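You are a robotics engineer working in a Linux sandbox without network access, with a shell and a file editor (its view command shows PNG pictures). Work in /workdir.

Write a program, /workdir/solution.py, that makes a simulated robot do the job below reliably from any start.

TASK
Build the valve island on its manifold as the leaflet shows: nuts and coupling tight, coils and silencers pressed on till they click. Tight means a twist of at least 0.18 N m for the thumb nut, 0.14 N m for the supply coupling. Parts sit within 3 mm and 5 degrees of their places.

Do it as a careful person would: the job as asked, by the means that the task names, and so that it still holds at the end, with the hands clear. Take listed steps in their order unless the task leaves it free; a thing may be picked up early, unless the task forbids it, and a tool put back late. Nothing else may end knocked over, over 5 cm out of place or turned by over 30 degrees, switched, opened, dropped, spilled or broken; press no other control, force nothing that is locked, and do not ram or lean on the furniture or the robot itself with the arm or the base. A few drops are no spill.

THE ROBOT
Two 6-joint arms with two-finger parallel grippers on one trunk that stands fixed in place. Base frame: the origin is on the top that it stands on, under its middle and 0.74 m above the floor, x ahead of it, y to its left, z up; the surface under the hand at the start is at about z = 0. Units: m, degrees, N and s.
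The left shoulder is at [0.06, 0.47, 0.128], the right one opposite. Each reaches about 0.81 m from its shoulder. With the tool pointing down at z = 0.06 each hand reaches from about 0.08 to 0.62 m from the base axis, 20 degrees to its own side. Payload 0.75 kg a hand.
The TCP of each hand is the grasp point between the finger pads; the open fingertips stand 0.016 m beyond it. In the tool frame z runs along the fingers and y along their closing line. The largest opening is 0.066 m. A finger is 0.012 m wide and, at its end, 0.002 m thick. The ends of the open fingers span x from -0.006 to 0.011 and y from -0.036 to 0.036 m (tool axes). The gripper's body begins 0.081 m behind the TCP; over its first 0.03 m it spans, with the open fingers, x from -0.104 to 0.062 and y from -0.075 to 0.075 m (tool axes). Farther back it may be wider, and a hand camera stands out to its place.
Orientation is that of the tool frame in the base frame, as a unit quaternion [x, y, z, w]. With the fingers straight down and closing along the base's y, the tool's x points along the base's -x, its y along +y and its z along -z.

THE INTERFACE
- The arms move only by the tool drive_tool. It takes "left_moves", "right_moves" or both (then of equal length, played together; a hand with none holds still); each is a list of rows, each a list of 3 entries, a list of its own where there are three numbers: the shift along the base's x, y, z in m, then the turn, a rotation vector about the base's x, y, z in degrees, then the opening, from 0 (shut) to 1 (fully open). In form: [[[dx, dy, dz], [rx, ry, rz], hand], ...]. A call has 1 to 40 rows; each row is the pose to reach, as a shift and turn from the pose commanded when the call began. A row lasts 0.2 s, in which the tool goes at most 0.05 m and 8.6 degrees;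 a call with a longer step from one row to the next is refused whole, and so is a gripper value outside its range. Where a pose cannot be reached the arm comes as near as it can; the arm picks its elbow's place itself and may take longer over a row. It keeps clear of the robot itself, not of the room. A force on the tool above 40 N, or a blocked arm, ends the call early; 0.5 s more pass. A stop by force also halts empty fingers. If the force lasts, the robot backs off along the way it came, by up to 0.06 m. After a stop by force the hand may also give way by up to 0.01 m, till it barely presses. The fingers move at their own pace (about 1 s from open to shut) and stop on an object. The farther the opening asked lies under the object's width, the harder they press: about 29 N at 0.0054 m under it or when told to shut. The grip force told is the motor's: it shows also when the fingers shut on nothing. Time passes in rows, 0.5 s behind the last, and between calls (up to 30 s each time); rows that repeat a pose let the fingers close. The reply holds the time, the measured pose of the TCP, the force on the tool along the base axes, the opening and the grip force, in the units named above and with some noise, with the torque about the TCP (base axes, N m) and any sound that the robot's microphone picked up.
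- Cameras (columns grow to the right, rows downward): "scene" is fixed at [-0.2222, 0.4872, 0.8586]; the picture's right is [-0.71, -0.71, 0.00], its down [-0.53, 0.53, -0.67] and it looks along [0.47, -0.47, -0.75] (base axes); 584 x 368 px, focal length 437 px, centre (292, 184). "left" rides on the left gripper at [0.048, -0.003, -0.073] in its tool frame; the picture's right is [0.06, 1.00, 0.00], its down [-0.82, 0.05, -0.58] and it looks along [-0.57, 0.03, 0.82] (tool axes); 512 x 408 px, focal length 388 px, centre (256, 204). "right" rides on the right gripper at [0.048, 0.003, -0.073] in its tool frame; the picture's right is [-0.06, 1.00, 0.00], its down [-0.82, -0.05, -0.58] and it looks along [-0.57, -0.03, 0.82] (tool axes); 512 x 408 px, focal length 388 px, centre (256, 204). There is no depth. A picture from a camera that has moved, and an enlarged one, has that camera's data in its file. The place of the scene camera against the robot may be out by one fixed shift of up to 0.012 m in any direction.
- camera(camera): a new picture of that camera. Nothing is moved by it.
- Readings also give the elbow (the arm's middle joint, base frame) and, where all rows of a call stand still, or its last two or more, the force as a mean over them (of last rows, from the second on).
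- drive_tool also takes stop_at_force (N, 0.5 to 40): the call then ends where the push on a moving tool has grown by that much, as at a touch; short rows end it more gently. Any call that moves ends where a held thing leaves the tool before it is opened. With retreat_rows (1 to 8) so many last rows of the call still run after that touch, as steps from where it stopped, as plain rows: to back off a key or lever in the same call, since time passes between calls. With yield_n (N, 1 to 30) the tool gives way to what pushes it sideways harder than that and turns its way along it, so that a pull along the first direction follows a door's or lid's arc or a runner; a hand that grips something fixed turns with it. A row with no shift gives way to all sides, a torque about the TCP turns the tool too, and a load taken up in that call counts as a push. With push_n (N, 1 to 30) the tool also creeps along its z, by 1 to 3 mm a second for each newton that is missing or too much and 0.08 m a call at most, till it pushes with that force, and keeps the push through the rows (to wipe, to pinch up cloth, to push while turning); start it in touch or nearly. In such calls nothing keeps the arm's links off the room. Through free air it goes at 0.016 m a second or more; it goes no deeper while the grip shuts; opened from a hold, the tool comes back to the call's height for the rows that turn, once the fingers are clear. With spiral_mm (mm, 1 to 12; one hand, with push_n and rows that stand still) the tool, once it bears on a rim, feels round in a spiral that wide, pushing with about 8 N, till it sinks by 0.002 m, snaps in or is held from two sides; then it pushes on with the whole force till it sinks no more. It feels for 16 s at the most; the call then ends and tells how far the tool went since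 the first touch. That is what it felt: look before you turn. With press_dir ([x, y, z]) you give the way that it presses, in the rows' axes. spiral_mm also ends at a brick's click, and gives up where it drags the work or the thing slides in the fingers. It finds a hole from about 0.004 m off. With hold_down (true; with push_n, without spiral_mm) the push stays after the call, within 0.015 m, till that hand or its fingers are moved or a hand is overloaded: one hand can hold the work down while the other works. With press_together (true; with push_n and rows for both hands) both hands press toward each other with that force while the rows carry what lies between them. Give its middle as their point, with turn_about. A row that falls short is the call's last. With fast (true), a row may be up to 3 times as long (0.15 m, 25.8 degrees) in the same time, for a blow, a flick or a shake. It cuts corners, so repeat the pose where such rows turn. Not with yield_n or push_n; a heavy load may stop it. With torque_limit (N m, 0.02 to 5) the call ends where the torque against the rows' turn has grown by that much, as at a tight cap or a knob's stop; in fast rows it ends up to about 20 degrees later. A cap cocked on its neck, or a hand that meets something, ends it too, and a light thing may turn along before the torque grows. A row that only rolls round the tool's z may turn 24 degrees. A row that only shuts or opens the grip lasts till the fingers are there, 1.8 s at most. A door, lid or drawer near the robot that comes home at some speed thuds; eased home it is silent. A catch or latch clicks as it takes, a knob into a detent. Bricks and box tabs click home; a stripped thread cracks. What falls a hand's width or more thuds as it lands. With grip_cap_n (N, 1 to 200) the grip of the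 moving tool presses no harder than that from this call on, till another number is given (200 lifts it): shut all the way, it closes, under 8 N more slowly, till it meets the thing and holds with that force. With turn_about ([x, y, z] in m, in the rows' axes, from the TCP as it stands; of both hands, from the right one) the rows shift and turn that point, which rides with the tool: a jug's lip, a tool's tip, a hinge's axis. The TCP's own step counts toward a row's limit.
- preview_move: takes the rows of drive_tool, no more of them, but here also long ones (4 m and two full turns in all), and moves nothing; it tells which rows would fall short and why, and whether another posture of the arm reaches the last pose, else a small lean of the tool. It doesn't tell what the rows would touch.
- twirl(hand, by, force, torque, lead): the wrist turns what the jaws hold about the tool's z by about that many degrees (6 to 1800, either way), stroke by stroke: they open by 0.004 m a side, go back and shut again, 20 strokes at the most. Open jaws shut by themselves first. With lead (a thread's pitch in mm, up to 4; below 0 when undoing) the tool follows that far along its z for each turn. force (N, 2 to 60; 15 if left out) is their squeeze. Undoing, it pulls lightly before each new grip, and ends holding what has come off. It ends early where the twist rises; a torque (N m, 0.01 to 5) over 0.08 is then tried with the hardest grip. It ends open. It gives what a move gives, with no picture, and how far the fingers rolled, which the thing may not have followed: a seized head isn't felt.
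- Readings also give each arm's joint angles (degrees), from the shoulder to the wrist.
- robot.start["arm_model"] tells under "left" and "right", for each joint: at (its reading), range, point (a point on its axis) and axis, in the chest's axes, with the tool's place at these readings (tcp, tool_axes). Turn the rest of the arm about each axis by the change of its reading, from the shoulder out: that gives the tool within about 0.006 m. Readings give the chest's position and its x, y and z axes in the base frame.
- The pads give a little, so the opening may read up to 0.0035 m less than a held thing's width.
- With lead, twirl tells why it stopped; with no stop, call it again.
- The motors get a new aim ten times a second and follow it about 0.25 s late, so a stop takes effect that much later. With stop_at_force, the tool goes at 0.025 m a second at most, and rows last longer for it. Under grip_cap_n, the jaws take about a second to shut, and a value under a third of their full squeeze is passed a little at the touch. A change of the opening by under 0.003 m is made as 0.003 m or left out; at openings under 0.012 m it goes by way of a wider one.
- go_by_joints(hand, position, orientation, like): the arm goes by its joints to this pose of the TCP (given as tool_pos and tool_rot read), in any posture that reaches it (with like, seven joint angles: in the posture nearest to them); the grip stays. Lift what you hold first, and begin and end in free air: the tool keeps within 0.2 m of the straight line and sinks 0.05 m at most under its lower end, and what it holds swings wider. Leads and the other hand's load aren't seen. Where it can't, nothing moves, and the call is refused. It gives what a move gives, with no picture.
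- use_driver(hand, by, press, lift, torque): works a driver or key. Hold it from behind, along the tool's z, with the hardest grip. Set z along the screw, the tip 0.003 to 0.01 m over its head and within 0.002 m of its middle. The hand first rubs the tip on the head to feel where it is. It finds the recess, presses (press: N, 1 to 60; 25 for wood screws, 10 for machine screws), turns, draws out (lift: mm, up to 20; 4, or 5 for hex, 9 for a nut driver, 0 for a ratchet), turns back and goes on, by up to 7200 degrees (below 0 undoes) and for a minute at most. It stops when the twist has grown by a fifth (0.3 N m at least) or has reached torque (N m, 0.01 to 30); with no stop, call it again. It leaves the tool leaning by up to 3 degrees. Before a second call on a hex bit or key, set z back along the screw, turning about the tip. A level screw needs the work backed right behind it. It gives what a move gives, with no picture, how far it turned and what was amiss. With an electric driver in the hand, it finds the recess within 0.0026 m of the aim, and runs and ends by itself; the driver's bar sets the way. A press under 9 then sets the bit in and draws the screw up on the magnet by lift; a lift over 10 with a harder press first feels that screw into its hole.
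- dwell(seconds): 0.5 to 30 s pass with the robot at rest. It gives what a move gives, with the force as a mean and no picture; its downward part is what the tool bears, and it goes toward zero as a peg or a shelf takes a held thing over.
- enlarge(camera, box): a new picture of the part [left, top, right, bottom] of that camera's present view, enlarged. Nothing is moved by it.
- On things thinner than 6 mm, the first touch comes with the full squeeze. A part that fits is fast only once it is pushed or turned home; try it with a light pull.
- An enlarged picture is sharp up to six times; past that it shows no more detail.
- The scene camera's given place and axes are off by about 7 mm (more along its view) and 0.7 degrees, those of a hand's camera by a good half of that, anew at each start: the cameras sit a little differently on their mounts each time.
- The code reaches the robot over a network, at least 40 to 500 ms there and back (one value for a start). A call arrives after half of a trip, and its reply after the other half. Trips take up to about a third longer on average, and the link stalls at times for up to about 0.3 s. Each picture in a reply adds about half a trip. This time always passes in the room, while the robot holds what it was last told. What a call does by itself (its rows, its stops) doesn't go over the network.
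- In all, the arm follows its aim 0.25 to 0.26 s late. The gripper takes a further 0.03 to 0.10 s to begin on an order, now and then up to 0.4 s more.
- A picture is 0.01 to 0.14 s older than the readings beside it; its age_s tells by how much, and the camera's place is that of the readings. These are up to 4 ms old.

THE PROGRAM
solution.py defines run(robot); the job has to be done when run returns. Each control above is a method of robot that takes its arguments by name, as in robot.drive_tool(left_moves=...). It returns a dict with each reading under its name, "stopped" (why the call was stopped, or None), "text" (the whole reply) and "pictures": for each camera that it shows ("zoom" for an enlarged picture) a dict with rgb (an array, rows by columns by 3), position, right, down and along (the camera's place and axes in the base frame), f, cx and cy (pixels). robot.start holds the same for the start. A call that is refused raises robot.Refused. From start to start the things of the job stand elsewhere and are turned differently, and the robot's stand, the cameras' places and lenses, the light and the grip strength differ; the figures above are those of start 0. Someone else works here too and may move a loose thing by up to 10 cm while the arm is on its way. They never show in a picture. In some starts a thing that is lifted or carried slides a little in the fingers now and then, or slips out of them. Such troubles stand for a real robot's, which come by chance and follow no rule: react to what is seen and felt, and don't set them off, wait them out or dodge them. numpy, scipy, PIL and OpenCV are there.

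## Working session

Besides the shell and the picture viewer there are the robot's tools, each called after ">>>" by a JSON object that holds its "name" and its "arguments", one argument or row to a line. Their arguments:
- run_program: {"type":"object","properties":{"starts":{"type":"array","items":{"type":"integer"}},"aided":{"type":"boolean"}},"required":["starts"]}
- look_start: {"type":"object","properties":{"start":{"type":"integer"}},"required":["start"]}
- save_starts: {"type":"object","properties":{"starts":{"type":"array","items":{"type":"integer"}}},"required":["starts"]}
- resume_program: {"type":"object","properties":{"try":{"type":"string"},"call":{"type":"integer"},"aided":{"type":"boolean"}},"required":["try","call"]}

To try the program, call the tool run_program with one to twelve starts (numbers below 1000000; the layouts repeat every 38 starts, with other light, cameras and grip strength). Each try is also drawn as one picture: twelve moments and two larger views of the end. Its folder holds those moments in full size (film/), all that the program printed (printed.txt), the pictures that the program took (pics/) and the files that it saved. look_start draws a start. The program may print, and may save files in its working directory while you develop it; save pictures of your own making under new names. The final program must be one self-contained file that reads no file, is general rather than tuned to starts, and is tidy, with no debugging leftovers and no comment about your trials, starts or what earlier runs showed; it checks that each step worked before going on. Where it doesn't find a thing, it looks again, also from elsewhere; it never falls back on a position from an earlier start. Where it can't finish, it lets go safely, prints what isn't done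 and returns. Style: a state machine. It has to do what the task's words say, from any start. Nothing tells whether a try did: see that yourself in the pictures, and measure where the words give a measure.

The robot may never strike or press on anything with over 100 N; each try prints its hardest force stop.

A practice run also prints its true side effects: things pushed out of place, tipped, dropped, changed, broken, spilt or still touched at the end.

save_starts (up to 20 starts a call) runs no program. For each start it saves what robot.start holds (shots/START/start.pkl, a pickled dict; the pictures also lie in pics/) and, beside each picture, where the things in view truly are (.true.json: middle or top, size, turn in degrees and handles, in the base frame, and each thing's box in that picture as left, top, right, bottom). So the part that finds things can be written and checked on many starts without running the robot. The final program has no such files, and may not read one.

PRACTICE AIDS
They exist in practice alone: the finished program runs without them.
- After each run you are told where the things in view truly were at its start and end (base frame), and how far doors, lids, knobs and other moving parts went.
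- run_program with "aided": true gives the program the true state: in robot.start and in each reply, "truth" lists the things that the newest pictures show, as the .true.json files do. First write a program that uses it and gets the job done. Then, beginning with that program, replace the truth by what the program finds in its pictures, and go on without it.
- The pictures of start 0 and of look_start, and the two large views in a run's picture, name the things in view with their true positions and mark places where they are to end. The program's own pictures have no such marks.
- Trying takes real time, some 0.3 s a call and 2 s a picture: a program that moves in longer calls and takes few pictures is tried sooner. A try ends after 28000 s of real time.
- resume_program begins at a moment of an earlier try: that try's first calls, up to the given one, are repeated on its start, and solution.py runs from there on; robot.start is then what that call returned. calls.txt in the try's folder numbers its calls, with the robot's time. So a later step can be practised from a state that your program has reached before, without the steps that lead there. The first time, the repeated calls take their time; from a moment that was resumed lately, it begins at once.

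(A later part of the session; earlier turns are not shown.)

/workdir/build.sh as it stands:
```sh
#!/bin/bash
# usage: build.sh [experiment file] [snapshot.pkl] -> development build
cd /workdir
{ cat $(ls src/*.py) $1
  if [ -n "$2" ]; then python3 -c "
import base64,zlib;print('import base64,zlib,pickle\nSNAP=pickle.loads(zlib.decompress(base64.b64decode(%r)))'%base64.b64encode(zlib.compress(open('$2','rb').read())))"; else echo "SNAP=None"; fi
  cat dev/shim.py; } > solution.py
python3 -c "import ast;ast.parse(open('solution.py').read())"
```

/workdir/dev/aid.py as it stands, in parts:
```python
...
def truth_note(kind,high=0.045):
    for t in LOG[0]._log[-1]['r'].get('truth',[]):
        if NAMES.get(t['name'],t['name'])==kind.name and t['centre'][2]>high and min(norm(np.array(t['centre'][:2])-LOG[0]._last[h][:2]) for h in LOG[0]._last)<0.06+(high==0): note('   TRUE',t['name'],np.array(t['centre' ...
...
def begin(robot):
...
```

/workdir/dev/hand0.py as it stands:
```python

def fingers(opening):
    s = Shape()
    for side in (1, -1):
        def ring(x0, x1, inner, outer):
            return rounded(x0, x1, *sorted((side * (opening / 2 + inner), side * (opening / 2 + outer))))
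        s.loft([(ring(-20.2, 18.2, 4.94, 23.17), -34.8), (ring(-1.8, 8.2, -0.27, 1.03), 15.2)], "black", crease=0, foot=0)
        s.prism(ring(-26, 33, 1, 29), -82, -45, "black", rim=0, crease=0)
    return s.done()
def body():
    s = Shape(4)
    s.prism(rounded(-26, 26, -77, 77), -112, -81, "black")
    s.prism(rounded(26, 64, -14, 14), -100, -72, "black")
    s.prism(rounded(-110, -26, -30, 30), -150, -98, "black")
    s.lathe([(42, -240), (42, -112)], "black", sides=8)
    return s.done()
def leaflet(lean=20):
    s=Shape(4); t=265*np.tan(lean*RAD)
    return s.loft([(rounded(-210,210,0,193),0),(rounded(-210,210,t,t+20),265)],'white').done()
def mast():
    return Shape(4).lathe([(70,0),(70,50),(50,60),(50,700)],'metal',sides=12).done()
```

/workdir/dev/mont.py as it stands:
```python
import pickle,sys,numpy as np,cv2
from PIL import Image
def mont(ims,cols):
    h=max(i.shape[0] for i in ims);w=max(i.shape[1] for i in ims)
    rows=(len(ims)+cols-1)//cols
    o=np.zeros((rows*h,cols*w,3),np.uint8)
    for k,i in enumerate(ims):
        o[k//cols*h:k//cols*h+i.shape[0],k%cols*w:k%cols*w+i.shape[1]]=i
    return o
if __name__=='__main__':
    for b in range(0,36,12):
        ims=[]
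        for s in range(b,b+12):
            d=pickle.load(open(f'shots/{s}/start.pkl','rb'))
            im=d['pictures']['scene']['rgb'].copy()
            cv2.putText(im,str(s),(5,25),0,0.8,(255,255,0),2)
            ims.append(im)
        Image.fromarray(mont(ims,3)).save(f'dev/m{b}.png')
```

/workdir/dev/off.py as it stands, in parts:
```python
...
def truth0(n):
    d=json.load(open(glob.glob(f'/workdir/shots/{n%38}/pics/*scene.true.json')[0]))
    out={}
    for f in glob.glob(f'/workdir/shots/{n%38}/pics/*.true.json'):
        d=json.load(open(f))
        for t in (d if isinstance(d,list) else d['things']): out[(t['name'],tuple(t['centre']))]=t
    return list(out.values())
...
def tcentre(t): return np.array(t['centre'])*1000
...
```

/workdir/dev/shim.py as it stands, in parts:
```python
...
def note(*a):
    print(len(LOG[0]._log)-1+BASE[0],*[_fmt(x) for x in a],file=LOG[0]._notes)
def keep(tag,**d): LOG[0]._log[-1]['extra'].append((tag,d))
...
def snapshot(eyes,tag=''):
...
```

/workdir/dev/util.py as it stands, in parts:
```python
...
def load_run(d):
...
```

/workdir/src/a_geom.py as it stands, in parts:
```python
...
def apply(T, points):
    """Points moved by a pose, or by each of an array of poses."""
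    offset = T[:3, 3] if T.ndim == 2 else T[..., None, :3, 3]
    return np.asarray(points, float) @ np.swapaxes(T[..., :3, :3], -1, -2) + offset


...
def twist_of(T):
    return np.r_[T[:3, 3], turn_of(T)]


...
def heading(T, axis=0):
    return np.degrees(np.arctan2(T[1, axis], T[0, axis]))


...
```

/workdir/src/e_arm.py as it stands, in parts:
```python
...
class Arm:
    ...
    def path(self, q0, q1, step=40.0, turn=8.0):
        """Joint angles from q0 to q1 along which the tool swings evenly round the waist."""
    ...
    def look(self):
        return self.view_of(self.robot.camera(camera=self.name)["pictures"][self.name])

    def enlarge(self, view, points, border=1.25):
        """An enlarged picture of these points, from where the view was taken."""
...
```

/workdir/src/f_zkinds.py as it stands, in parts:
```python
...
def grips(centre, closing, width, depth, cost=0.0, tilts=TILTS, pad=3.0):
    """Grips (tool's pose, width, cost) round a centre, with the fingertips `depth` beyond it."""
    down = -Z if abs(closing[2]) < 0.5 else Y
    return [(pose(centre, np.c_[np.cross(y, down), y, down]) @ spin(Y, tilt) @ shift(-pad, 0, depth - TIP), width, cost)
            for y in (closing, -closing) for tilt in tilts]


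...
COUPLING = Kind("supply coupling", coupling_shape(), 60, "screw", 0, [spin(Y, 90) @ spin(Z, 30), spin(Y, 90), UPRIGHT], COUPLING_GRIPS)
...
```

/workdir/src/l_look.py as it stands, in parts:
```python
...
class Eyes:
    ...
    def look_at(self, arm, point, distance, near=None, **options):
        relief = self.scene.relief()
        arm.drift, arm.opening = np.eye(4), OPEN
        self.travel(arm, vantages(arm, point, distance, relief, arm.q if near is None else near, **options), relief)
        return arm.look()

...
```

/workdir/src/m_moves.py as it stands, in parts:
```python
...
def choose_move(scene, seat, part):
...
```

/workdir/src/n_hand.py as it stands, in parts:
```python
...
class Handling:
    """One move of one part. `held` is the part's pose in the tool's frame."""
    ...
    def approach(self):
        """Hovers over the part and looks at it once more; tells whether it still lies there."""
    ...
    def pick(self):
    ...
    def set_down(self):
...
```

```bash
cd /workdir; cat src/g_calib.py src/h_map.py src/i_parts.py; cat dev/off.py dev/nt.sh dev/hv.py dev/pp.py dev/cr.py dev/lg.py
```

```text
# ---------------------------------------------------------------------------------------------
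# Calibration: the joints' offsets, the cameras' mounts and the manifold's place, from sightings
# of the fingers and of the manifold, which stands level on the table.
# ---------------------------------------------------------------------------------------------

OFFSET_SPREAD = np.array([1.5, 1.0, 1.0, 3.5, 2.5, 2.5])
MOUNT_SPREAD = np.array([4, 4, 4, 0.4, 0.4, 0.4])


def whitener(information, floor):
    """Scales a twist's error to unit spread, given that no fit is better than `floor`."""
    covariance = np.linalg.inv(information + 1e-6 * np.eye(6)) + np.diag(np.square(floor))
    return np.linalg.cholesky(np.linalg.inv(covariance)).T


def place_on_table(x, y, angle):
    return shift(x, y) @ spin(Z, angle)


class Calibration:
    def __init__(self, arms):
        self.arms = arms
        self.manifold = None
        self.finger_sightings = {}
        self.sightings = []

    def sight_fingers(self, arm, views):
        """The fingers are what stays dark in all views; their outline tells the camera's mount."""
        lightest = np.max([cv2.GaussianBlur(view.rgb * view.gain, (0, 0), 0.8) for view in views], axis=0)
        picture = dict(rgb=np.minimum(lightest, 130), f=views[0].f, cx=views[0].centre[0] + 0.5, cy=views[0].centre[1] + 0.5)
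        view = View(picture, DOWN @ arm.given_mount)
        shape, prior = fingers(round(arm.width)), belief([5, 5, 5, 0.4, 0.4, 0.4])
        starts = [search(shape, shift(z=z) @ DOWN, view, [], 12, 0.6)[0] for z in (-8, -4, 0, 4, 8)]
        best = max((fit(shape, DOWN, [view], prior, (), (3, 2, 1, 0.5), T) for T in starts), key=lambda f: f.amount)
        arm.mount = inv(best.T) @ view.camera
        self.finger_sightings[arm] = (inv(arm.mount), whitener(best.information + prior, [0.5, 0.2, 0.5, 0.3, 0.3, 0.3]))
        return best.quality

    def sight_manifold(self, view, found):
        self.sightings.append((view.arm, view.q, inv(view.camera) @ found.T,
                               whitener(found.information, [0.6, 0.6, 0.6, 0.3, 0.2, 0.15])))

    def errors(self, values):
        manifold = inv(place_on_table(*values[:3]))
        errors = []
        for arm, own in zip(self.arms, values[3:].reshape(-1, 12)):
            mount = arm.given_mount @ from_twist(own[6:])
            seen, scale = self.finger_sightings[arm]
            errors += [own[:6] / OFFSET_SPREAD, own[6:] / MOUNT_SPREAD, scale @ twist_of(mount @ seen)]
            errors += [scale @ twist_of(manifold @ arm.chain.forward(q + own[:6]) @ mount @ seen)
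                       for by, q, seen, scale in self.sightings if by is arm]
        return np.concatenate(errors)

    def solve(self):
        values = np.concatenate([[*self.manifold[:2, 3], heading(self.manifold)]] +
                                [np.r_[arm.offset, twist_of(inv(arm.given_mount) @ arm.mount)] for arm in self.arms])
        values = least_squares(self.errors, values, loss="soft_l1", f_scale=2.0, x_scale="jac", max_nfev=25).x
        self.manifold = place_on_table(*values[:3])
        for arm, own in zip(self.arms, values[3:].reshape(-1, 12)):
            arm.offset, arm.mount, arm.drift = own[:6], arm.given_mount @ from_twist(own[6:]), np.eye(4)


def refresh(views):
    """Gives earlier views the cameras' poses as they are known now."""
    for view in views:
        view.camera = view.arm.tool_at(view.q) @ view.arm.mount


def as_seen(view, T, place, turn):
    """The information on a known thing's pose, when the camera is out by about so much."""
    A = adjoint(inv(view.camera) @ T)
    return A.T @ belief([place] * 3 + [turn] * 3) @ A


def seek_manifold(view, guesses, blockers, span):
    """The best fit of the manifold within `span` of any of the guesses."""
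    tries = [search(MANIFOLD, T, view, blockers, span, max(span / 18, 0.5)) + (T,) for T in guesses]
    fits = []
    for start, _, T in sorted(tries, key=lambda item: -item[1])[:3]:
        start = search(MANIFOLD, start, view, blockers, span / 5, max(span / 40, 0.3))[0]
        reaches = [r for r in (8, 5, 3, 2, 1.2, 0.7) if r <= max(span / 4, 2)]
        fits.append(fit(MANIFOLD, T, [view], as_seen(view, T, 2 + span / 4, 0.5 + span / 16), blockers, reaches, start))
    return max(fits, key=lambda f: f.amount)


# ---------------------------------------------------------------------------------------------
# The table from above: where the manifold and the leaflet stand, and where else something lies.
# ---------------------------------------------------------------------------------------------

TABLE = (-40, 680, -660, 660)


def cover(view, shape, T, grow=0):
    """The pixels of a view that a shape covers."""
    mask = np.zeros(view.rgb.shape[:2], np.uint8)
    for hull in shape.hulls:
        c = apply(inv(view.camera) @ T, hull[4])
        front, back = c[c[:, 2] > 10], c[c[:, 2] <= 10]
        if len(front):
            cuts = [a + (back - a) * ((a[2] - 10) / (a[2] - back[:, 2:])) for a in front]
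            c = np.vstack([front] + cuts)
            outline = cv2.convexHull((view.centre + view.f * c[:, :2] / c[:, 2:]).astype(np.float32))
            cv2.fillConvexPoly(mask, np.round(outline).astype(np.int32), 1)
    return cv2.dilate(mask, cv2.getStructuringElement(cv2.MORPH_ELLIPSE, (2 * grow + 1,) * 2)) > 0


def own_fingers(view, margin=1.5):
    return fingers(round(view.width)), view.camera @ inv(view.arm.mount), margin


def covered(view, things, grow):
    return np.any([cover(view, shape, T, grow) for shape, T, *_ in things + [own_fingers(view)]], axis=0)


def robot_stands(arms):
    return [(MAST, np.eye(4))] + [(ARM_STAND, shift(*arm.chain.shoulder[:2])) for arm in arms]


def grid(cell):
    xs, ys = np.arange(TABLE[0], TABLE[1], cell), np.arange(TABLE[2], TABLE[3], cell)
    return np.stack(np.meshgrid(xs, ys, indexing="ij"), -1).astype(float)


def from_above(view, z, cell, hidden, image=None):
    """The view's colours (or another image of it) on the level z, NaN where it shows none."""
    image = view.blurred(cell / 3) if image is None else image
    cells = grid(cell)
    pixels, depth = view.project(np.dstack([cells, np.full(cells.shape[:2], z)]))
    seen = view.inside(pixels) & (depth > 30)
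    column, row = np.moveaxis(np.clip(np.round(pixels), 0, view.size - 1).astype(int), -1, 0)
    return np.where((seen & ~hidden[row, column])[..., None], image[row, column], np.nan)


def middling(maps):
    return np.ma.median(np.ma.masked_invalid(maps), axis=0).filled(np.nan)


def best_places(layers, angles, cell):
    """Poses on the table, best first, at which the kernels fit their maps: (map, kernel) pairs,
    each kernel a function of x and y in the thing's frame."""
    cells, found = grid(cell), []
    span = np.arange(-260, 260 + cell, cell)
    around = np.stack(np.meshgrid(span, span, 0, indexing="ij"), -1)[:, :, 0]
    for angle in angles:
        x, y, _ = np.moveaxis(apply(spin(Z, -angle), around), -1, 0)
        score = sum(cv2.filter2D(np.nan_to_num(image).astype(np.float32), -1, kernel(x, y).astype(np.float32),
                                 borderType=cv2.BORDER_CONSTANT) for image, kernel in layers)
        at = np.unravel_index(np.argmax(score), score.shape)
        found.append((score[at], place_on_table(*cells[at], angle)))
    return [T for _, T in sorted(found, key=lambda item: -item[0])]


def within(x, y, box, grow=0):
    return (x > box[0] - grow) & (x < box[1] + grow) & (y > box[2] - grow) & (y < box[3] + grow)


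def evenly(mask):
    return mask / mask.sum()


def guess_manifold(views, stands):
    """A light block within a black rim, within the grey table."""
    low, high = (np.array([from_above(view, z, 4, covered(view, stands, 4)).mean(2) for view in views]) for z in (10, DECK))
    dark = np.clip((70 - np.fmin.reduce(low)) / 25, -1, 1)
    light = np.clip((np.fmax.reduce(high) - 120) / 40, -1, 1)
    layers = [(dark, lambda x, y: evenly(within(x, y, PLATE) & ~within(x, y, BLOCK))
               - 0.7 * evenly(within(x, y, PLATE, 24) & ~within(x, y, PLATE, 8))),
              (light, lambda x, y: 0.5 * evenly(within(x, y, BLOCK)))]
    return best_places(layers, np.arange(0, 180, 2.5), 4)[0]


def guess_leaflet(views, things):
    """Paper, lighter and warmer than the table, that begins at a straight foot."""
    maps = [from_above(view, 0, 4, covered(view, things, 4)) for view in views]
    colour = middling(maps)
    colour = colour / np.nanmedian(colour, axis=(0, 1))
    paper = np.clip(2 * (colour[..., 0] - 1.15) + 6 * (colour[..., 0] - colour[..., 2] - 0.08), -1, 1)
    face = (-210, 210, 0, 40)
    layers = [(paper, lambda x, y: evenly(within(x, y, face)) - 0.7 * evenly(within(x, y, (-210, 210, -30, 0)))
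               - 0.3 * evenly(within(x, y, (-240, 240, -30, 30)) & (np.abs(x) > 210)))]
    return best_places(layers, np.arange(-150, -30, 1.5), 4)[0]


# ---------------------------------------------------------------------------------------------
# Recognising the loose parts by their colours and their edges.
# ---------------------------------------------------------------------------------------------

class Colours:
    """How each pixel of a view differs from the bare table, and how well it suits each look."""

    def __init__(self, view, hidden):
        rgb = view.blurred(0.7) + 4
        small = cv2.resize(rgb, None, fx=0.25, fy=0.25, interpolation=cv2.INTER_AREA)
        free = cv2.resize(hidden.astype(np.float32), small.shape[1::-1], interpolation=cv2.INTER_AREA) == 0
        free &= (np.ptp(small, axis=2) < 0.3 * small.mean(2)) & (small.mean(2) > 45)
        table = usual = np.median(small[free], axis=0) if free.any() else np.full(3, 120.0)
        sigma = 0.25 * 30 * view.f / view.camera[2, 3]
        for tolerance in (0.5, 0.25, 0.18):
            weight = (free & (np.abs(np.log(small / table)).max(2) < tolerance)).astype(np.float32)
            table = ((cv2.GaussianBlur(small * weight[..., None], (0, 0), sigma) + 0.01 * usual)
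                     / (cv2.GaussianBlur(weight, (0, 0), sigma) + 0.01)[..., None])
        r, g, b = np.moveaxis(rgb / cv2.resize(table, rgb.shape[1::-1]), -1, 0)
        level, warmth = (r + g + b) / 3, (r - b) / (r + b + 0.3)
        hue = (g - b) / np.maximum(r - b, 0.05)
        warm, cool = ramp(warmth, 0.08, 0.22), ramp(warmth, -0.12, -0.25)
        grey = 1 - warm - cool
        dark, light = grey * ramp(level, 0.72, 0.45), grey * ramp(level, 1.12, 1.4)
        plain = grey - dark - light
        suits = {
            "black": dark - 0.25 * plain - 0.5 * light - warm - cool,
            "white": light + 0.05 * plain - 0.1 * dark - warm - cool,
            "metal": 0.6 * light + 0.3 * dark - 0.05 * plain - warm - cool,
            "brass": warm * (2 * ramp(hue, 0.4, 0.65) - 0.7) - 0.7 * plain - 0.3 * dark - cool,
            "amber": warm * (2 * ramp(hue, 0.15, 0.35) * ramp(hue, 0.9, 0.72) - 0.7) - 0.7 * plain - 0.3 * (dark + light) - cool,
            "red": warm * (2.3 * ramp(hue, 0.35, 0.15) - 0.8) - 0.7 * plain - 0.3 * (dark + light) - cool,
            "blue": 1.3 * cool - 0.6 * plain - warm,
            "bore": dark,
        }
        self.suits = np.dstack([suits[look] for look in LOOKS]).astype(np.float32) * ~hidden[..., None]
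        self.odd = np.dstack([1 - plain, cool]).astype(np.float32)
        self.view, self.hidden = view, hidden

    def share_seen(self, place, radius=24):
        """How much of the table round a place the view shows."""
        pixels, depth = self.view.project(np.c_[place + np.vstack([circle(radius, 12), circle(radius / 3, 6)]), np.full(18, 10)])
        column, row = np.clip(pixels, 0, self.view.size - 1).astype(int).T
        return (self.view.inside(pixels) & (depth > 30) & ~self.hidden[row, column]).mean()

    def score(self, shape, T, shifts):
        """For each shift of its image (pixels): the area (mm2) on which the shape's colours show."""
        eye = apply(inv(T), self.view.camera[:3, 3])
        facing = np.einsum("ij,ij->i", unit(eye - shape.spots[:, :3]), shape.spots[:, 3:6])
        spots, facing = shape.spots[facing > 0.15], facing[facing > 0.15]
        shown = ~shape.hides(eye, spots[:, :3] + 0.05 * spots[:, 3:6], -0.02)
        spots, facing = spots[shown], facing[shown]
        pixels = self.view.project(apply(T, spots[:, :3]))[0][:, None] + shifts
        column, row = np.moveaxis(np.clip(np.round(pixels), 0, self.view.size - 1).astype(int), -1, 0)
        suits = self.suits[row, column, spots[:, 7:].astype(int)] * self.view.inside(pixels)
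        return (facing * spots[:, 6]) @ suits


def odd_places(colours):
    """Places on the table where something is to be seen, the clearest first."""
    odd = middling([from_above(c.view, 10, 3, c.hidden, c.odd)[..., 0] for c in colours])
    odd = cv2.GaussianBlur(np.nan_to_num(odd).astype(np.float32), (0, 0), 2.6)
    odd -= median_filter(odd, size=(1, 61))
    peaks = (odd == maximum_filter(odd, size=13)) & (odd > 0.12)
    return grid(3)[peaks][np.argsort(-odd[peaks])]


def guess_bar(colours):
    blue = middling([from_above(c.view, BAR_HEIGHT, 4, c.hidden, c.odd) @ [0.3, 1] for c in colours])
    box = (-110, 110, -8, 8)
    kernel = lambda x, y: evenly(within(x, y, box)) - evenly(within(x, y, box, 24) & ~within(x, y, box, 6))
    return best_places([(blue, kernel)], np.arange(0, 180, 2.5), 4)[0]


def evidence(shape, T, colours, blockers, span, step):
    """Slides the shape across a view: its best pose, and how much speaks for it there."""
    view = colours.view
    c = Contour(shape, T, view, blockers, most=120)
    if len(c.index) < 10:
        return T, 0.0
    scale = np.median(c.scale)
    offsets = np.arange(-span, span + step / 2, step) * scale
    shifts = np.array(np.meshgrid(offsets, offsets)).reshape(2, -1).T
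    response = c.response(c.pixels[:, None] + shifts, max(1.0, round(1.2 * step * scale) / 2))
    edges = (c.weight * np.where(c.look[:, 3] > 0, 1, 0.6)) @ (response - 0.3) * 5 / scale
    scores = edges + colours.score(shape, T, shifts) / 25
    middle = apply(T, shape.middle)
    place = view.on_level(view.project(middle)[0] + shifts[np.argmax(scores)], middle[2])
    return pose(place - middle) @ T, scores.max()


def on_table(T, spread=10.0, lift=1.0):
    """The information on the pose of a part that rests on the table."""
    A = np.kron(np.eye(2), T[:3, :3])
    return A.T @ belief([spread, spread, lift, 0.7, 0.7, 15]) @ A


def recognise(place, colours, blockers, kinds=SMALL_KINDS, span=18):
    """What may lie near this place: (evidence, kind, pose) for each kind, the likeliest first."""
    found = []
    for kind in kinds:
        step = 4 if kind is BAR else 20
        tries = [shift(*place) @ spin(Z, angle) @ rest for rest in kind.rests
                 for angle in range(0, kind.period if abs(rest[2, 2]) > 0.9 else 360, step)]
        tries = [[evidence(kind.shape, T, c, blockers(c.view), span, 3) for c in colours] for T in tries]
        results = []
        for starts in sorted(tries, key=lambda row: -sum(score for _, score in row))[:3]:
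            poses = [fit(kind.shape, T, [c.view], on_table(T), blockers(c.view), (4, 2.5, 1.5)).T for (T, _), c in zip(starts, colours)]
            scores = [evidence(kind.shape, T, c, blockers(c.view), 0, 1)[1] for T, c in zip(poses, colours)]
            results.append((np.mean(scores), kind, poses[np.argmax(scores)]))
        found.append(max(results, key=lambda item: item[0]))
    return sorted(found, key=lambda item: -item[0])
# offline helpers: rebuild arms and views from a run folder
from util import *
import time
G={}
def load_all(g):
    for f in sorted(glob.glob('/workdir/src/*.py')): exec(compile(open(f).read(),f,'exec'),g)
class FakeRobot: pass
def open_run(d,g):
    L=load_run(d)
    r=FakeRobot(); r.start=L[0]['r']
    for c,p in r.start['pictures'].items(): p['rgb']=np.array(Image.open(f'{d}/pics/000_{c}.png').convert('RGB'))
    A={h:g['Arm'](r,h) for h in ('left','right')}
    return L,r,A
def view_at(L,i,A):
    e=L[i]; a=A[e['kw']['camera']]
    for j in range(i,-1,-1):
        if a.name+'_gripper_width' in L[j]['r']: a.width=1000*L[j]['r'][a.name+'_gripper_width']; break
    v=a.view_of(pic(e)); v.i=i; return v
def truth0(n):
    d=json.load(open(glob.glob(f'/workdir/shots/{n%38}/pics/*scene.true.json')[0]))
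    out={}
    for f in glob.glob(f'/workdir/shots/{n%38}/pics/*.true.json'):
        d=json.load(open(f))
        for t in (d if isinstance(d,list) else d['things']): out[(t['name'],tuple(t['centre']))]=t
    return list(out.values())
def calibrated(d,g):
    globals().update(g)
    L,r,A=open_run(d,g)
    V=[view_at(L,i,A) for i,e in enumerate(L) if e['name']=='camera'][:16]
    cal=Calibration(list(A.values()))
    for a in A.values(): cal.sight_fingers(a,[v for v in V if v.arm is a])
    refresh(V)
    st=robot_stands(A.values())
    T=guess_manifold(V,st)
    mid=shift(x=(PLATE[0]+PLATE[1])/2)
    size=lambda v,T: Contour(MANIFOLD,T,v,[own_fingers(v)]).weight.sum()
    best=[v for a in A.values() for v in sorted((v for v in V if v.arm is a),key=lambda v:-size(v,T))[:2]]
    fs=[[seek_manifold(v,[T@mid@spin(Z,fl+d)@inv(mid) for d in range(-9,10,3)],[own_fingers(v)],60) for v in best] for fl in (0,180)]
    fs=max(fs,key=lambda f:sum(x.amount for x in f))
    for v,f in zip(best,fs): cal.sight_manifold(v,f)
    cal.manifold=place_on_table(*fs[0].T[:2,3],heading(fs[0].T)); cal.solve(); refresh(V)
    cal.sightings=[]
    for v in V:
        if size(v,cal.manifold)>50:
            f=seek_manifold(v,[cal.manifold],[own_fingers(v)],16)
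            if f.quality>0.6: cal.sight_manifold(v,f)
    cal.solve(); refresh(V)
    return L,A,V,cal,st
NAMES={'silver air valve':'silver valve','red air valve':'red valve','solenoid coil':'coil','exhaust silencer':'silencer'}
def tname(t): return NAMES.get(t['name'],t['name'])
def tcentre(t): return np.array(t['centre'])*1000
def thead(t): return t['yaw']+(270 if t['name']=='supply coupling' else 0)
def phead(kind,T): return heading(T,2) if abs(T[2,2])<.5 else heading(T)
def load_dev(g):
    load_all(g); g['run']=None
    exec(open('/workdir/dev/shim.py').read(),g)
    g['note']=lambda *a: print(*[g['_fmt'](x) for x in a]); g['keep']=lambda *a,**k:None
def at_call(run,call,g):
    d=f'/workdir/runs/{run.replace("_","_start")}'
    n=max(k for k in (int(f.split('_')[-1][:-4]) for f in glob.glob(d+'/snap_*')) if k<=call)
    sc,busy=g['restore'](None,pickle.load(open(f'{d}/snap_{n}.pkl','rb')))
    L=load_run(d); b=L[0]['base']
    for e in L[n-b+1:call-b+1]:
        for a in sc.arms:
            if a.name+'_moves' in e['kw']: a.read(e['r']); a.opening=e['kw'][a.name+'_moves'][-1][2]*66
    return sc,L
#!/bin/bash
# nt.sh run from-pattern to-pattern exclude-regex
f=/workdir/runs/${1/_/_start}/notes.txt
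awk -v a="$2" -v b="$3" '$1>=a&&$1<=b' $f | grep -v -E "SNAP|at grasp|lifted${4:+|$4}" | cut -c1-200 | sed 's/\.\([0-9]\)[0-9]\([] ]\)/.\1\2/g; s/-0\.0\([] ]\)/0\1/g; s/\.0\([] ]\)/\1/g; s/ None//g; s/; the commanded pose is now the measured one//'
# hv.py cols run:calls  -> hover pictures with the fitted shapes
from off import *
load_all(globals())
KINDS={k.name:k for k in SMALL_KINDS+[BAR]}
cols=int(sys.argv[1]); sc=float(sys.argv[2]); ims=[]
for a in sys.argv[3:]:
    r,cs=a.split(':'); L=load_run(f'/workdir/runs/{r.replace("_","_start")}')
    for c in cs.split(','):
        e=L[int(c)-L[0]['base']]; X_=dict(e['extra']); cont=[]; B=[]
        cam=[d['camera'] for d in X_.values() if 'camera' in d]
        v=View(pic(e),cam[0] if cam else np.eye(4))
        if 'held' in X_:
            d=X_['held']; w=d.get('width',24)
            F=(fingers(round(w)),d['camera']@inv(d['mount']),0.8)
            cont+=[Contour(KINDS[d['kind']].shape,d['T'],v,[F]),Contour(F[0],F[1],v,[(KINDS[d['kind']].shape,d['T'],0)])]; B=[F,(KINDS[d['kind']].shape,d['T'],1.5)]
        if 'island' in X_ and 'filled' in X_['island']:
            d=X_['island']; S=joined([(MANIFOLD,np.eye(4))]+[(s.kind.shape,s.local) for s,f in zip(leaflet_steps(),d['filled']) if f])
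            cont.append(Contour(S,d['T'],v,B))
        if 'check' in X_ or 'hover' in X_:
            d=X_.get('check') or X_['hover']; cont.append(Contour(KINDS[d['kind']].shape,d['T'],v))
        ims.append(draw(v,cont,sc,f'{r}:{c}'))
save(ims,cols)
# pp.py cols scale run:call run:call ... -> dev/a.png (pictures by call number)
import sys,glob,numpy as np,cv2,pickle
sys.path.insert(0,'/workdir/dev')
from util import *
cols=int(sys.argv[1]); sc=float(sys.argv[2]); ims=[]; cache={}
for a in sys.argv[3:]:
    r,cs=a.split(':'); d=glob.glob(f'/workdir/runs/{r.replace("_","_start")}')[0]
    if d not in cache: cache[d]=load_run(d)
    for c in cs.split(','):
        L=cache[d]; i=int(c)-L[0].get('base',0)
        while not L[i]['r']['pictures']: i-=1
        im=pic(L[i])['rgb']; im=cv2.resize(im,None,fx=sc,fy=sc,interpolation=cv2.INTER_AREA if sc<1 else cv2.INTER_CUBIC)
        cv2.putText(im,f'{r}:{c}',(3,14),0,0.5,(255,0,255),1); ims.append(im)
save(ims,cols)
# cr.py cols size run:call:x:y:half ... -> crops
from util import *
cols=int(sys.argv[1]); S=int(sys.argv[2]); ims=[]; cache={}
for a in sys.argv[3:]:
    r,c,x,y,h=a.split(':'); d=f'/workdir/runs/{r.replace("_","_start")}'; x,y,h=int(x),int(y),int(h)
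    if d not in cache: cache[d]=load_run(d)
    L=cache[d]; im=pic(L[int(c)-L[0]['base']])['rgb']; im=np.pad(im,((h,h),(h,h),(0,0)))[y:y+2*h,x:x+2*h]
    ims.append(cv2.resize(im,(S,S),interpolation=cv2.INTER_CUBIC))
save(ims,cols)
# lg.py run a b : log of calls
from util import *
r=sys.argv[1]; L=load_run(f'/workdir/runs/{r.replace("_","_start")}'); b=L[0]['base']
for i in range(int(sys.argv[2]),int(sys.argv[3])+1):
    e=L[i-b]; r=e['r']; h='left' if 'left_moves' in e['kw'] or e['kw'].get('hand')=='left' else 'right'
    if h+'_tool_pos' not in r or e['name'] in('camera','enlarge'): print(i,e['name']); continue
    rows=e['kw'].get(h+'_moves'); o={k:v for k,v in e['kw'].items() if 'moves' not in k}
    print(i,e['name'],o,h,*((len(rows),np.array(rows[-1][0])*1000,np.array(rows[-1][1]),round(rows[-1][2]*66,1)) if rows else ()),'->',np.array(r[h+'_tool_pos'])*1000,np.array(r[h+'_joint angles'])[[0,1,3,4,5,6]],np.array(r[h+'_force']),r[h+'_gripper_width'],r['stopped'] or '')
    if len(sys.argv)>4: print('      ',r['text'][-int(sys.argv[4]):].replace('\n',' | '))
```

```bash
cd /workdir; dev/nt.sh 022_0 520 640 "xxxx" | head -60
```

```text
520    TRUE exhaust silencer [320 -168 64] -104 0
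523 check supply coupling ((silencer 31) (supply coupling 19) (thumb nut 8)) 0.3 -1.3 [9 12.5 20.6 109.3 -26.9 -16.4]
523 CHECK FAILED ([182 -181])
523    TRUE supply coupling [182 -181 11] -51 107
523 MOVE supply coupling right 227 8.4 True [120 -40 0]
526 hover supply coupling 18.2 0.5 0.3 -4.4 [2.1 3.7 -7.8 0.9 -0.5 0]
528 gripped 25.5 27 29.3 [1.8 -1.3 -1 0.5 -0.1 0.1]
```

```bash
cd /workdir/dev; python3 lg.py 022_0 521 533; python3 pp.py 3 1 022_0:523,525,526; ls ../runs/022_start0 | head -30; ls ../runs/022_start0/film
```

```text
521 drive_tool {} right 40 [-164.42  -29.19  -34.63] [ 74.56 -21.89 -83.17] 66.0 -> [ 165.  -206.2  114.6] [106.7 -11.3 151.7 -79.7  63.8 -13.1] [0.4 0.6 1.9] 0.066 
522 drive_tool {} right 4 [ -0.78   3.17 -32.42] [0.25 1.43 0.43] 66.0 -> [ 162.6 -206.2   76.3] [106.6  -2.9 153.8 -84.8  61.   -2.5] [ 0.5 -0.9 -1.8] 0.066 
523 camera
524 drive_tool {} right 11 [ 19.74  28.06 -23.72] [-32.9   -0.75  32.03] 41.0 -> [ 182.  -175.9   51.8] [ 85.6  -7.  149.4 -83.7  30.  -63.6] [-0.4  1.  -0.7] 0.041 
525 camera
526 enlarge
527 drive_tool {} right 9 [  5.97   2.3  -35.69] [ 0.11  0.05 -0.59] 41.0 -> [ 187.9 -174.8   18.3] [  84.3    1.4  150.4 -100.6   29.9  -44.4] [-0.5 -1.9  0. ] 0.041 
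528 drive_tool {} right 1 [0. 0. 0.] [0. 0. 0.] 0.0 -> [ 187.8 -173.6   18.3] [  84.1    1.4  150.4 -101.5   29.6  -44.1] [-1.1  0.6  0.7] 0.0255 
529 drive_tool {} right 5 [ 1.05 -0.39 19.95] [-0.22 -0.22  0.13] 0.0 -> [ 189.  -174.5   35. ] [ 83.9  -2.8 149.5 -91.4  29.1 -55.8] [-0.8  2.  -1.6] 0.0255 
530 drive_tool {} right 29 [-73.37 117.4    5.86] [-12.19  93.95 -53.78] 0.0 -> [114.4 -58.4  41.8] [  62.5   23.4  107.8   51.8   64.6 -120.9] [ 1.  -0.3  2.2] 0.0 stopped in row 27 (right hand): the held thing left the tool; the commanded pose is now the measured one
calls.txt
film
film.png
log.pkl
notes.txt
pics
printed.txt
snap_220.pkl
snap_284.pkl
snap_302.pkl
snap_321.pkl
snap_335.pkl
snap_353.pkl
snap_364.pkl
snap_381.pkl
snap_392.pkl
snap_409.pkl
snap_420.pkl
snap_435.pkl
snap_451.pkl
snap_462.pkl
snap_480.pkl
snap_501.pkl
snap_510.pkl
snap_520.pkl
solution.py
00_375s.png
01_424s.png
02_472s.png
03_524s.png
04_584s.png
05_662s.png
06_734s.png
07_825s.png
08_918s.png
09_1022s.png
10_1135s.png
11_1255s.pngTraceback (most recent call last):
  File "/workdir/dev/lg.py", line 5, in <module>
    e=L[i-b]; r=e['r']; h='left' if 'left_moves' in e['kw'] or e['kw'].get('hand')=='left' else 'right'
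      ~^^^^^
IndexError: list index out of range
```

View /workdir/dev/a.png

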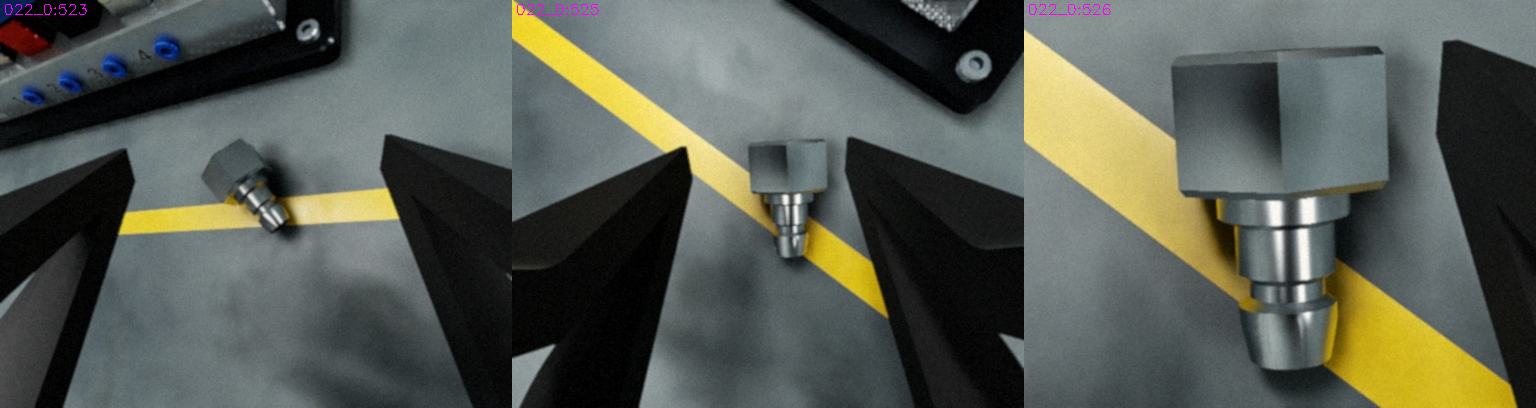

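```bash
cd /workdir/dev; cat > t27.py <<'E'
from off import *
for n in range(38):
    T=truth0(n)
    c=[t for t in T if t['name']=='supply coupling']; s=[t for t in T if t['name']=='exhaust silencer']
    print(n,[(np.round(tcentre(t)).astype(int).tolist(),t['yaw'],t['tilt']) for t in c],[(np.round(tcentre(t)).astype(int).tolist(),t['tilt']) for t in s], len(T))
print([t for t in truth0(0) if t['name'] in('supply coupling','thumb nut')])
E
python3 t27.py; grep -h gripped ../runs/02[012]*/notes.txt | cut -c1-40 | awk '{print $3,$4}' | sort | uniq -c | sort -k3
```

```text
0 [([185, -179, 12], -45.0, 90)] [([431, -395, 9], 94), ([235, -524, 9], 94)] 14
1 [([363, -325, 12], -90.0, 90)] [([261, -342, 9], 94), ([435, -322, 9], 94)] 14
2 [([189, -321, 12], 162.0, 90)] [([157, -80, 9], 94), ([282, -162, 9], 94)] 14
3 [([187, -363, 12], 14.0, 90)] [([389, -356, 9], 94), ([354, -125, 9], 94)] 13
4 [([336, -431, 12], -78.0, 90)] [([418, -68, 9], 94), ([201, -234, 9], 94)] 13
5 [([403, -34, 12], 141.0, 90)] [([149, -332, 9], 94), ([122, -168, 9], 94)] 13
6 [([159, -142, 12], 55.0, 90)] [([78, -327, 9], 94), ([385, -160, 9], 94)] 14
7 [] [([328, -264, 9], 94), ([453, -186, 9], 94)] 13
8 [([173, -81, 12], -143.0, 90)] [([263, -207, 9], 94), ([129, -214, 9], 94)] 13
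9 [([235, -357, 12], 145.0, 90)] [([378, -481, 9], 94), ([321, -422, 9], 94)] 14
10 [([236, -314, 12], 129.0, 90)] [([173, 47, 9], 94), ([137, -276, 9], 94)] 14
11 [([193, -417, 12], -130.0, 90)] [([128, -100, 9], 94), ([184, -229, 9], 94)] 14
12 [([110, -284, 12], 137.0, 90)] [([178, -225, 9], 94), ([235, -228, 9], 94)] 14
13 [([342, -247, 12], 42.0, 90)] [([132, -152, 9], 94), ([173, -250, 9], 94)] 14
14 [([415, -130, 12], 2.0, 90)] [([337, -237, 9], 94), ([324, -330, 9], 94)] 13
15 [([471, -359, 12], 108.0, 90)] [([400, 79, 9], 94), ([299, -383, 9], 94)] 11
16 [([196, -389, 12], 7.0, 90)] [([370, -371, 9], 94), ([392, -267, 9], 94)] 14
17 [([394, -223, 12], -169.0, 90)] [([193, 105, 9], 94), ([494, -253, 9], 94)] 12
18 [([462, -416, 12], 67.0, 90)] [([412, -143, 9], 94), ([372, 15, 9], 94)] 12
19 [([341, -271, 12], -156.0, 90)] [([413, -157, 9], 94), ([235, -319, 9], 94)] 14
20 [([378, -195, 12], 173.0, 90)] [([355, -35, 9], 94), ([202, -546, 9], 94)] 14
21 [([438, -21, 12], -4.0, 90)] [([363, -75, 9], 94), ([497, -257, 9], 94)] 13
22 [([361, -120, 12], 162.0, 90)] [([380, -29, 9], 94), ([162, -1, 9], 94)] 13
23 [([191, -46, 12], -115.0, 90)] [([263, -104, 9], 94), ([288, -180, 9], 94)] 13
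24 [([97, -315, 12], 169.0, 90)] [([440, -359, 9], 94), ([362, -428, 9], 94)] 14
25 [([373, -252, 12], 152.0, 90)] [([333, -424, 9], 94), ([436, -263, 9], 94)] 14
26 [([165, -209, 12], 117.0, 90)] [([168, -137, 9], 94), ([311, -639, 9], 94)] 14
27 [([205, -61, 12], 3.0, 90)] [([414, -79, 9], 94), ([371, -366, 9], 94)] 13
28 [([371, -202, 12], -160.0, 90)] [([264, -348, 9], 94), ([238, -564, 9], 94)] 14
29 [([157, -83, 12], 30.0, 90)] [([76, -217, 9], 94), ([408, -425, 9], 94)] 14
30 [([405, -180, 12], -15.0, 90)] [([263, -361, 9], 94), ([194, -300, 9], 94)] 13
31 [([277, -269, 12], -170.0, 90)] [([415, -235, 9], 94), ([206, -334, 9], 94)] 14
32 [([413, -97, 12], -61.0, 90)] [([399, -199, 9], 94), ([442, 57, 9], 94)] 13
33 [([152, -348, 12], 157.0, 90)] [([294, -277, 9], 94), ([232, -231, 9], 94)] 14
34 [([179, -353, 12], 166.0, 90)] [([131, -259, 9], 94), ([379, -395, 9], 94)] 14
35 [] [] 11
36 [([253, -442, 12], 100.0, 90)] [([338, -448, 9], 94), ([127, -325, 9], 94)] 14
37 [([230, -386, 12], 97.0, 90)] [([404, -140, 9], 94), ([208, -202, 9], 94)] 13
[{'name': 'thumb nut', 'centre': [0.458, 0.155, 0.008], 'size': [0.026, 0.026, 0.015], 'yaw': -27.0, 'tilt': 0, 'foot_top_z': [0.0, 0.015], 'box': [256, 173, 284, 202]}, {'name': 'thumb nut', 'centre': [0.423, 0.052, 0.008], 'size': [0.026, 0.026, 0.015], 'yaw': -139.0, 'tilt': 0, 'foot_top_z': [0.0, 0.015], 'box': [147, 125, 178, 157]}, {'name': 'supply coupling', 'centre': [0.185, -0.179, 0.012], 'size': [0.026, 0.024, 0.037], 'yaw': -45.0, 'tilt': 90, 'foot_top_z': [0.0, 0.024]}]
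      4 15.10 16
      1 16.30 17.40
      1 16.70 17.40
      3 17.30 18.00
      2 23.10 24
      2 23.50 24
      4 22.90 24
      7 23.00 24
      1 24.10 25.40
      1 24.30 25.40
      1 24.50 25.40
      3 24.80 25.40
      1 20.20 25.60
      1 24.30 25.60
      1 24.80 25.60
      3 24.90 25.60
      1 25.50 27.00
      3 53.70 54
      4 53.90 54
```

```bash
cd /workdir/dev; cat > t28.py <<'E'
from util import *
import glob
for d in sorted(glob.glob('/workdir/runs/01[789]*')+glob.glob('/workdir/runs/02*')):
    L=load_run(d); last=None; out=[]
    for i,e in enumerate(L):
        for t in e['r'].get('truth',[]):
            if t['name']=='supply coupling':
                k=(tuple(np.round(np.array(t['centre'])*1000).astype(int).tolist()),t['yaw'],t['tilt'])
                if k!=last: out.append((i+L[0].get('base',0),round(e['r'].get('clock',-1)),k)); last=k
    print(d[-12:],out)
E
python3 t28.py; grep -h -i -E "coupling" ../runs/022_start0/calls.txt | head -3;  python3 - <<'E'
import sys; sys.path.insert(0,'/workdir/dev')
from util import *
L=load_run('/workdir/runs/022_start0'); print(L[-1]['r']['text'][:1500])
E
```

```text
/017_start12 [(0, 0, ((110, -284, 12), 137.0, 90))]
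/017_start13 [(0, 0, ((342, -247, 12), 42.0, 90))]
/017_start14 [(0, 0, ((415, -130, 12), 2.0, 90))]
/017_start15 [(0, 0, ((471, -359, 12), 108.0, 90))]
s/017_start6 [(0, 0, ((159, -142, 12), 55.0, 90))]
s/017_start8 [(0, 0, ((173, -81, 12), -143.0, 90))]
s/018_start0 [(0, 0, ((185, -179, 12), -45.0, 90))]
/018_start12 [(0, 0, ((110, -284, 12), 137.0, 90))]
/018_start14 [(0, 0, ((415, -130, 12), 2.0, 90))]
s/018_start6 [(0, 0, ((159, -142, 12), 55.0, 90))]
/019_start12 [(70, 213, ((110, -284, 12), 137.0, 90))]
s/020_start0 [(0, 0, ((185, -179, 12), -45.0, 90)), (232, 589, ((189, -210, 11), 78.0, 107)), (233, 591, ((189, -214, 11), 78.0, 107))]
s/020_start6 [(0, 0, ((159, -142, 12), 55.0, 90))]
s/021_start0 [(154, 375, ((185, -179, 12), -45.0, 90))]
s/022_start0 [(205, 474, ((185, -179, 12), -45.0, 90)), (327, 816, ((182, -181, 11), -51.0, 107)), (528, 1248, ((182, -180, 11), -51.0, 107)), (529, 1249, ((182, -180, 28), -51.0, 106)), (530, 1255, ((173, -74, 19), -120.0, 178))]
clock: 1255.3
left_tool_pos: [0.3135, 0.5324, 0.3105]
left_tool_rot: [0.964, -0.038, 0.253, -0.071]
left_force: [0.1, -0.2, 0.3]
left_torque: [0.02, -0.02, 0.01]
left_gripper_width: 0.066
left_gripper_force: 0.1
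left_joint angles: [-14.2, -36.4, 0.0, 111.4, 0.5, 74.5, 161.3]
left_elbow: [-0.066, 0.4381, 0.4049]
right_tool_pos: [0.1144, -0.0584, 0.0418]
right_tool_rot: [0.897, -0.213, -0.38, -0.07]
right_force: [1.0, -0.3, 2.2]
right_torque: [-0.09, 0.09, 0.12]
right_gripper_width: 0.0
right_gripper_force: 17.7
right_joint angles: [62.5, 23.4, 0.0, 107.8, 51.8, 64.6, -120.9]
right_elbow: [0.14, -0.316, 0.3798]
right joints allow a turn about the tool's z of: [290.0, -50.0]
chest position: [0.0, 0.0, 0.1281]
chest axes: [[1.0, 0.0, 0.0], [0.0, 1.0, 0.0], [0.0, 0.0, 1.0]]
heard: thud
stopped in row 27 (right hand): the held thing left the tool; the commanded pose is now the measured one
```

```bash
cd /workdir/dev; grep -H "check supply" ../runs/01[789]*/notes.txt | cut -c1-190; grep -n -i "coupling" models1.py t13.py models0.py | head; ls ../runs | head -30 | tr '\n' ' '
```

```text
../runs/018_start12/notes.txt:102 check supply coupling ((supply coupling 42) (silencer 11) (blanking block -7)) 0.71 -0.30 [0.00 -1.64 -1.70 -1.61 0.00 0.00]
models1.py:39:def coupling(p):
models1.py:46:PAR['coupling']=dict(R=13.3,b=1.,h=16.,r1=7.5,h1=19.5,r2=5.6,h2=26.,r3=4.3,h3=30.,r4=5.6,h4=32.,r5=4.3,rb=3.,rh=7.);FIX['coupling']=('b',)
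t13.py:6:kind=sys.argv[1];word=dict(valve='valve',blank='blank',coil='coil',nut='nut',silencer='silencer',coupling='coupling',bar='bar')[kind]
t13.py:19:    if kind in('silencer','coupling'): return S,[g['base']@spin(Z,a)@spin(Y,g['t']['tilt'])@spin(Z,r)@c for a in(0,90,180,270) for r in((0,15,30,45) if kind=='coupling' else (0,))]
t13.py:21:sc=0;pr=belief([4,4,4,.6,.6,1.5] if kind not in('silencer','coupling') else [4,4,4,1.5,1.5,6])
002_start1 004_start17 005_start0 005_start1 005_start10 005_start11 005_start2 005_start3 005_start38 005_start39 005_start4 005_start5 005_start7 005_start9 006_start0 007_start0 007_start38 008_start0 009_start3 009_start5 010_start3 011_start3 012_start0 013_start0 014_start0 014_start6 015_start0 015_start38 016_start0 017_start12 
```

```bash
cd /workdir; ls runs/020_start0/snap* runs/020_start6/snap* | tr '\n' ' '; cat > dev/e15.py <<'E'

def run(robot):
    scene,eyes=begin(robot)
    part=[p for p in scene.loose if p.kind is COUPLING][0]; arm=scene.arms[1]
    h0=heading(part.T,2)
    for az,sl in ((0,20),(90,55),(180,55),(270,55),(0,55)):
        try:
            v=eyes.look_at(arm,np.r_[part.place,12],130,azimuths=[h0+az+d for d in(-10,0,10)],slants=(sl,sl-10))
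            z=arm.enlarge(v,apply(part.T,part.kind.shape.corners),1.5); keep('check',kind=part.kind.name,T=part.T,camera=z.camera)
        except Trouble as t: note(t)
    seat=scene.seats[-1]
    move=choose_move(scene,seat,part); note('MOVE',seat.name,move.arm.name,move.grip,move.cost,move.relay,move.goal[:3,3],twist_of(part.kind.grips[move.grip]))
    h=Handling(eyes,move); h.approach(); h.pick(); snapshot(eyes,'picked')
    h.arm.look()
    h.set_down(); truth_note(seat.kind,0); snapshot(eyes,'relayed')
    for az,sl in ((0,10),(90,45),(180,45)):
        try:
            v=eyes.look_at(arm,np.r_[part.place,12],130,azimuths=[h0+az+d for d in(-10,0,10)],slants=(sl,sl-10))
            z=arm.enlarge(v,apply(part.T,part.kind.shape.corners),1.5); keep('check',kind=part.kind.name,T=part.T,camera=z.camera)
        except Trouble as t: note(t)
E
grep -m2 SNAP runs/020_start0/notes.txt
```

```text
runs/020_start0/snap_102.pkl runs/020_start0/snap_114.pkl runs/020_start0/snap_121.pkl runs/020_start0/snap_134.pkl runs/020_start0/snap_147.pkl runs/020_start0/snap_154.pkl runs/020_start0/snap_169.pkl runs/020_start0/snap_176.pkl runs/020_start0/snap_190.pkl runs/020_start0/snap_199.pkl runs/020_start0/snap_215.pkl runs/020_start0/snap_231.pkl runs/020_start0/snap_238.pkl runs/020_start0/snap_254.pkl runs/020_start0/snap_265.pkl runs/020_start0/snap_277.pkl runs/020_start0/snap_288.pkl runs/020_start0/snap_301.pkl runs/020_start0/snap_312.pkl runs/020_start0/snap_58.pkl runs/020_start0/snap_73.pkl runs/020_start0/snap_80.pkl runs/020_start0/snap_95.pkl runs/020_start6/snap_109.pkl runs/020_start6/snap_116.pkl runs/020_start6/snap_128.pkl runs/020_start6/snap_135.pkl runs/020_start6/snap_149.pkl runs/020_start6/snap_156.pkl runs/020_start6/snap_167.pkl runs/020_start6/snap_176.pkl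 runs/020_start6/snap_190.pkl runs/020_start6/snap_204.pkl runs/020_start6/snap_213.pkl runs/020_start6/snap_228.pkl runs/020_start6/snap_239.pkl runs/020_start6/snap_253.pkl runs/020_start6/snap_268.pkl runs/020_start6/snap_279.pkl runs/020_start6/snap_294.pkl runs/020_start6/snap_305.pkl runs/020_start6/snap_57.pkl runs/020_start6/snap_72.pkl runs/020_start6/snap_79.pkl runs/020_start6/snap_91.pkl runs/020_start6/snap_98.pkl 58 SNAP stock
73 SNAP aligned
```

```bash
cd /workdir; ./build.sh "dev/aid.py dev/e15.py" runs/020_start0/snap_58.pkl
```

```text
(no output)
```

>>> {"name": "resume_program", "arguments": {
  "try": "020_start0",
  "call": 58,
  "aided": true
}}

```text
start 0: the program ran to its end; ended at 194 s after 22 calls; force stops 0; side effects: none; picture: runs/023_start0/film.png
truly, at the start (base frame, m): silver air valve middle [0.202, 0.279, 0.03], turned 173.0 degrees; red air valve middle [0.282, 0.197, 0.03], turned 130.0 degrees; silver air valve middle [0.132, -0.086, 0.03], turned -121.0 degrees; blanking block middle [0.432, 0.22, 0.015], turned -137.0 degrees; clamp bar middle [0.301, 0.395, 0.005], turned -156.0 degrees; thumb nut middle [0.458, 0.155, 0.008], turned -27.0 degrees; thumb nut middle [0.423, 0.052, 0.008], turned -139.0 degrees; solenoid coil middle [0.404, -0.064, 0.014], turned -114.0 degrees; solenoid coil middle [0.443, -0.256, 0.014], turned -73.0 degrees; solenoid coil middle [0.387, -0.316, 0.014], turned -163.0 degrees; exhaust silencer middle [0.431, -0.395, 0.009], turned -20.0 degrees; exhaust silencer middle [0.235, -0.524, 0.009], turned -95.0 degrees; supply coupling middle [0.185, -0.179, 0.012], turned -45.0 degrees; leaflet middle [0.593, -0.107, 0.133], turned -86.0 degrees
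truly, at the end (base frame, m): silver air valve middle [0.202, 0.279, 0.03], turned 173.0 degrees; red air valve middle [0.282, 0.197, 0.03], turned 130.0 degrees; silver air valve middle [0.132, -0.086, 0.03], turned -121.0 degrees; blanking block middle [0.432, 0.22, 0.015], turned -137.0 degrees; clamp bar middle [0.301, 0.395, 0.005], turned -156.0 degrees; thumb nut middle [0.458, 0.155, 0.008], turned -27.0 degrees; thumb nut middle [0.423, 0.052, 0.008], turned -139.0 degrees; solenoid coil middle [0.404, -0.064, 0.014], turned -114.0 degrees; solenoid coil middle [0.443, -0.256, 0.014], turned -73.0 degrees; exhaust silencer middle [0.431, -0.395, 0.009], turned -20.0 degrees; exhaust silencer middle [0.235, -0.524, 0.009], turned -95.0 degrees; supply coupling middle [0.109, 0.037, 0.019], turned -122.0 degrees
```

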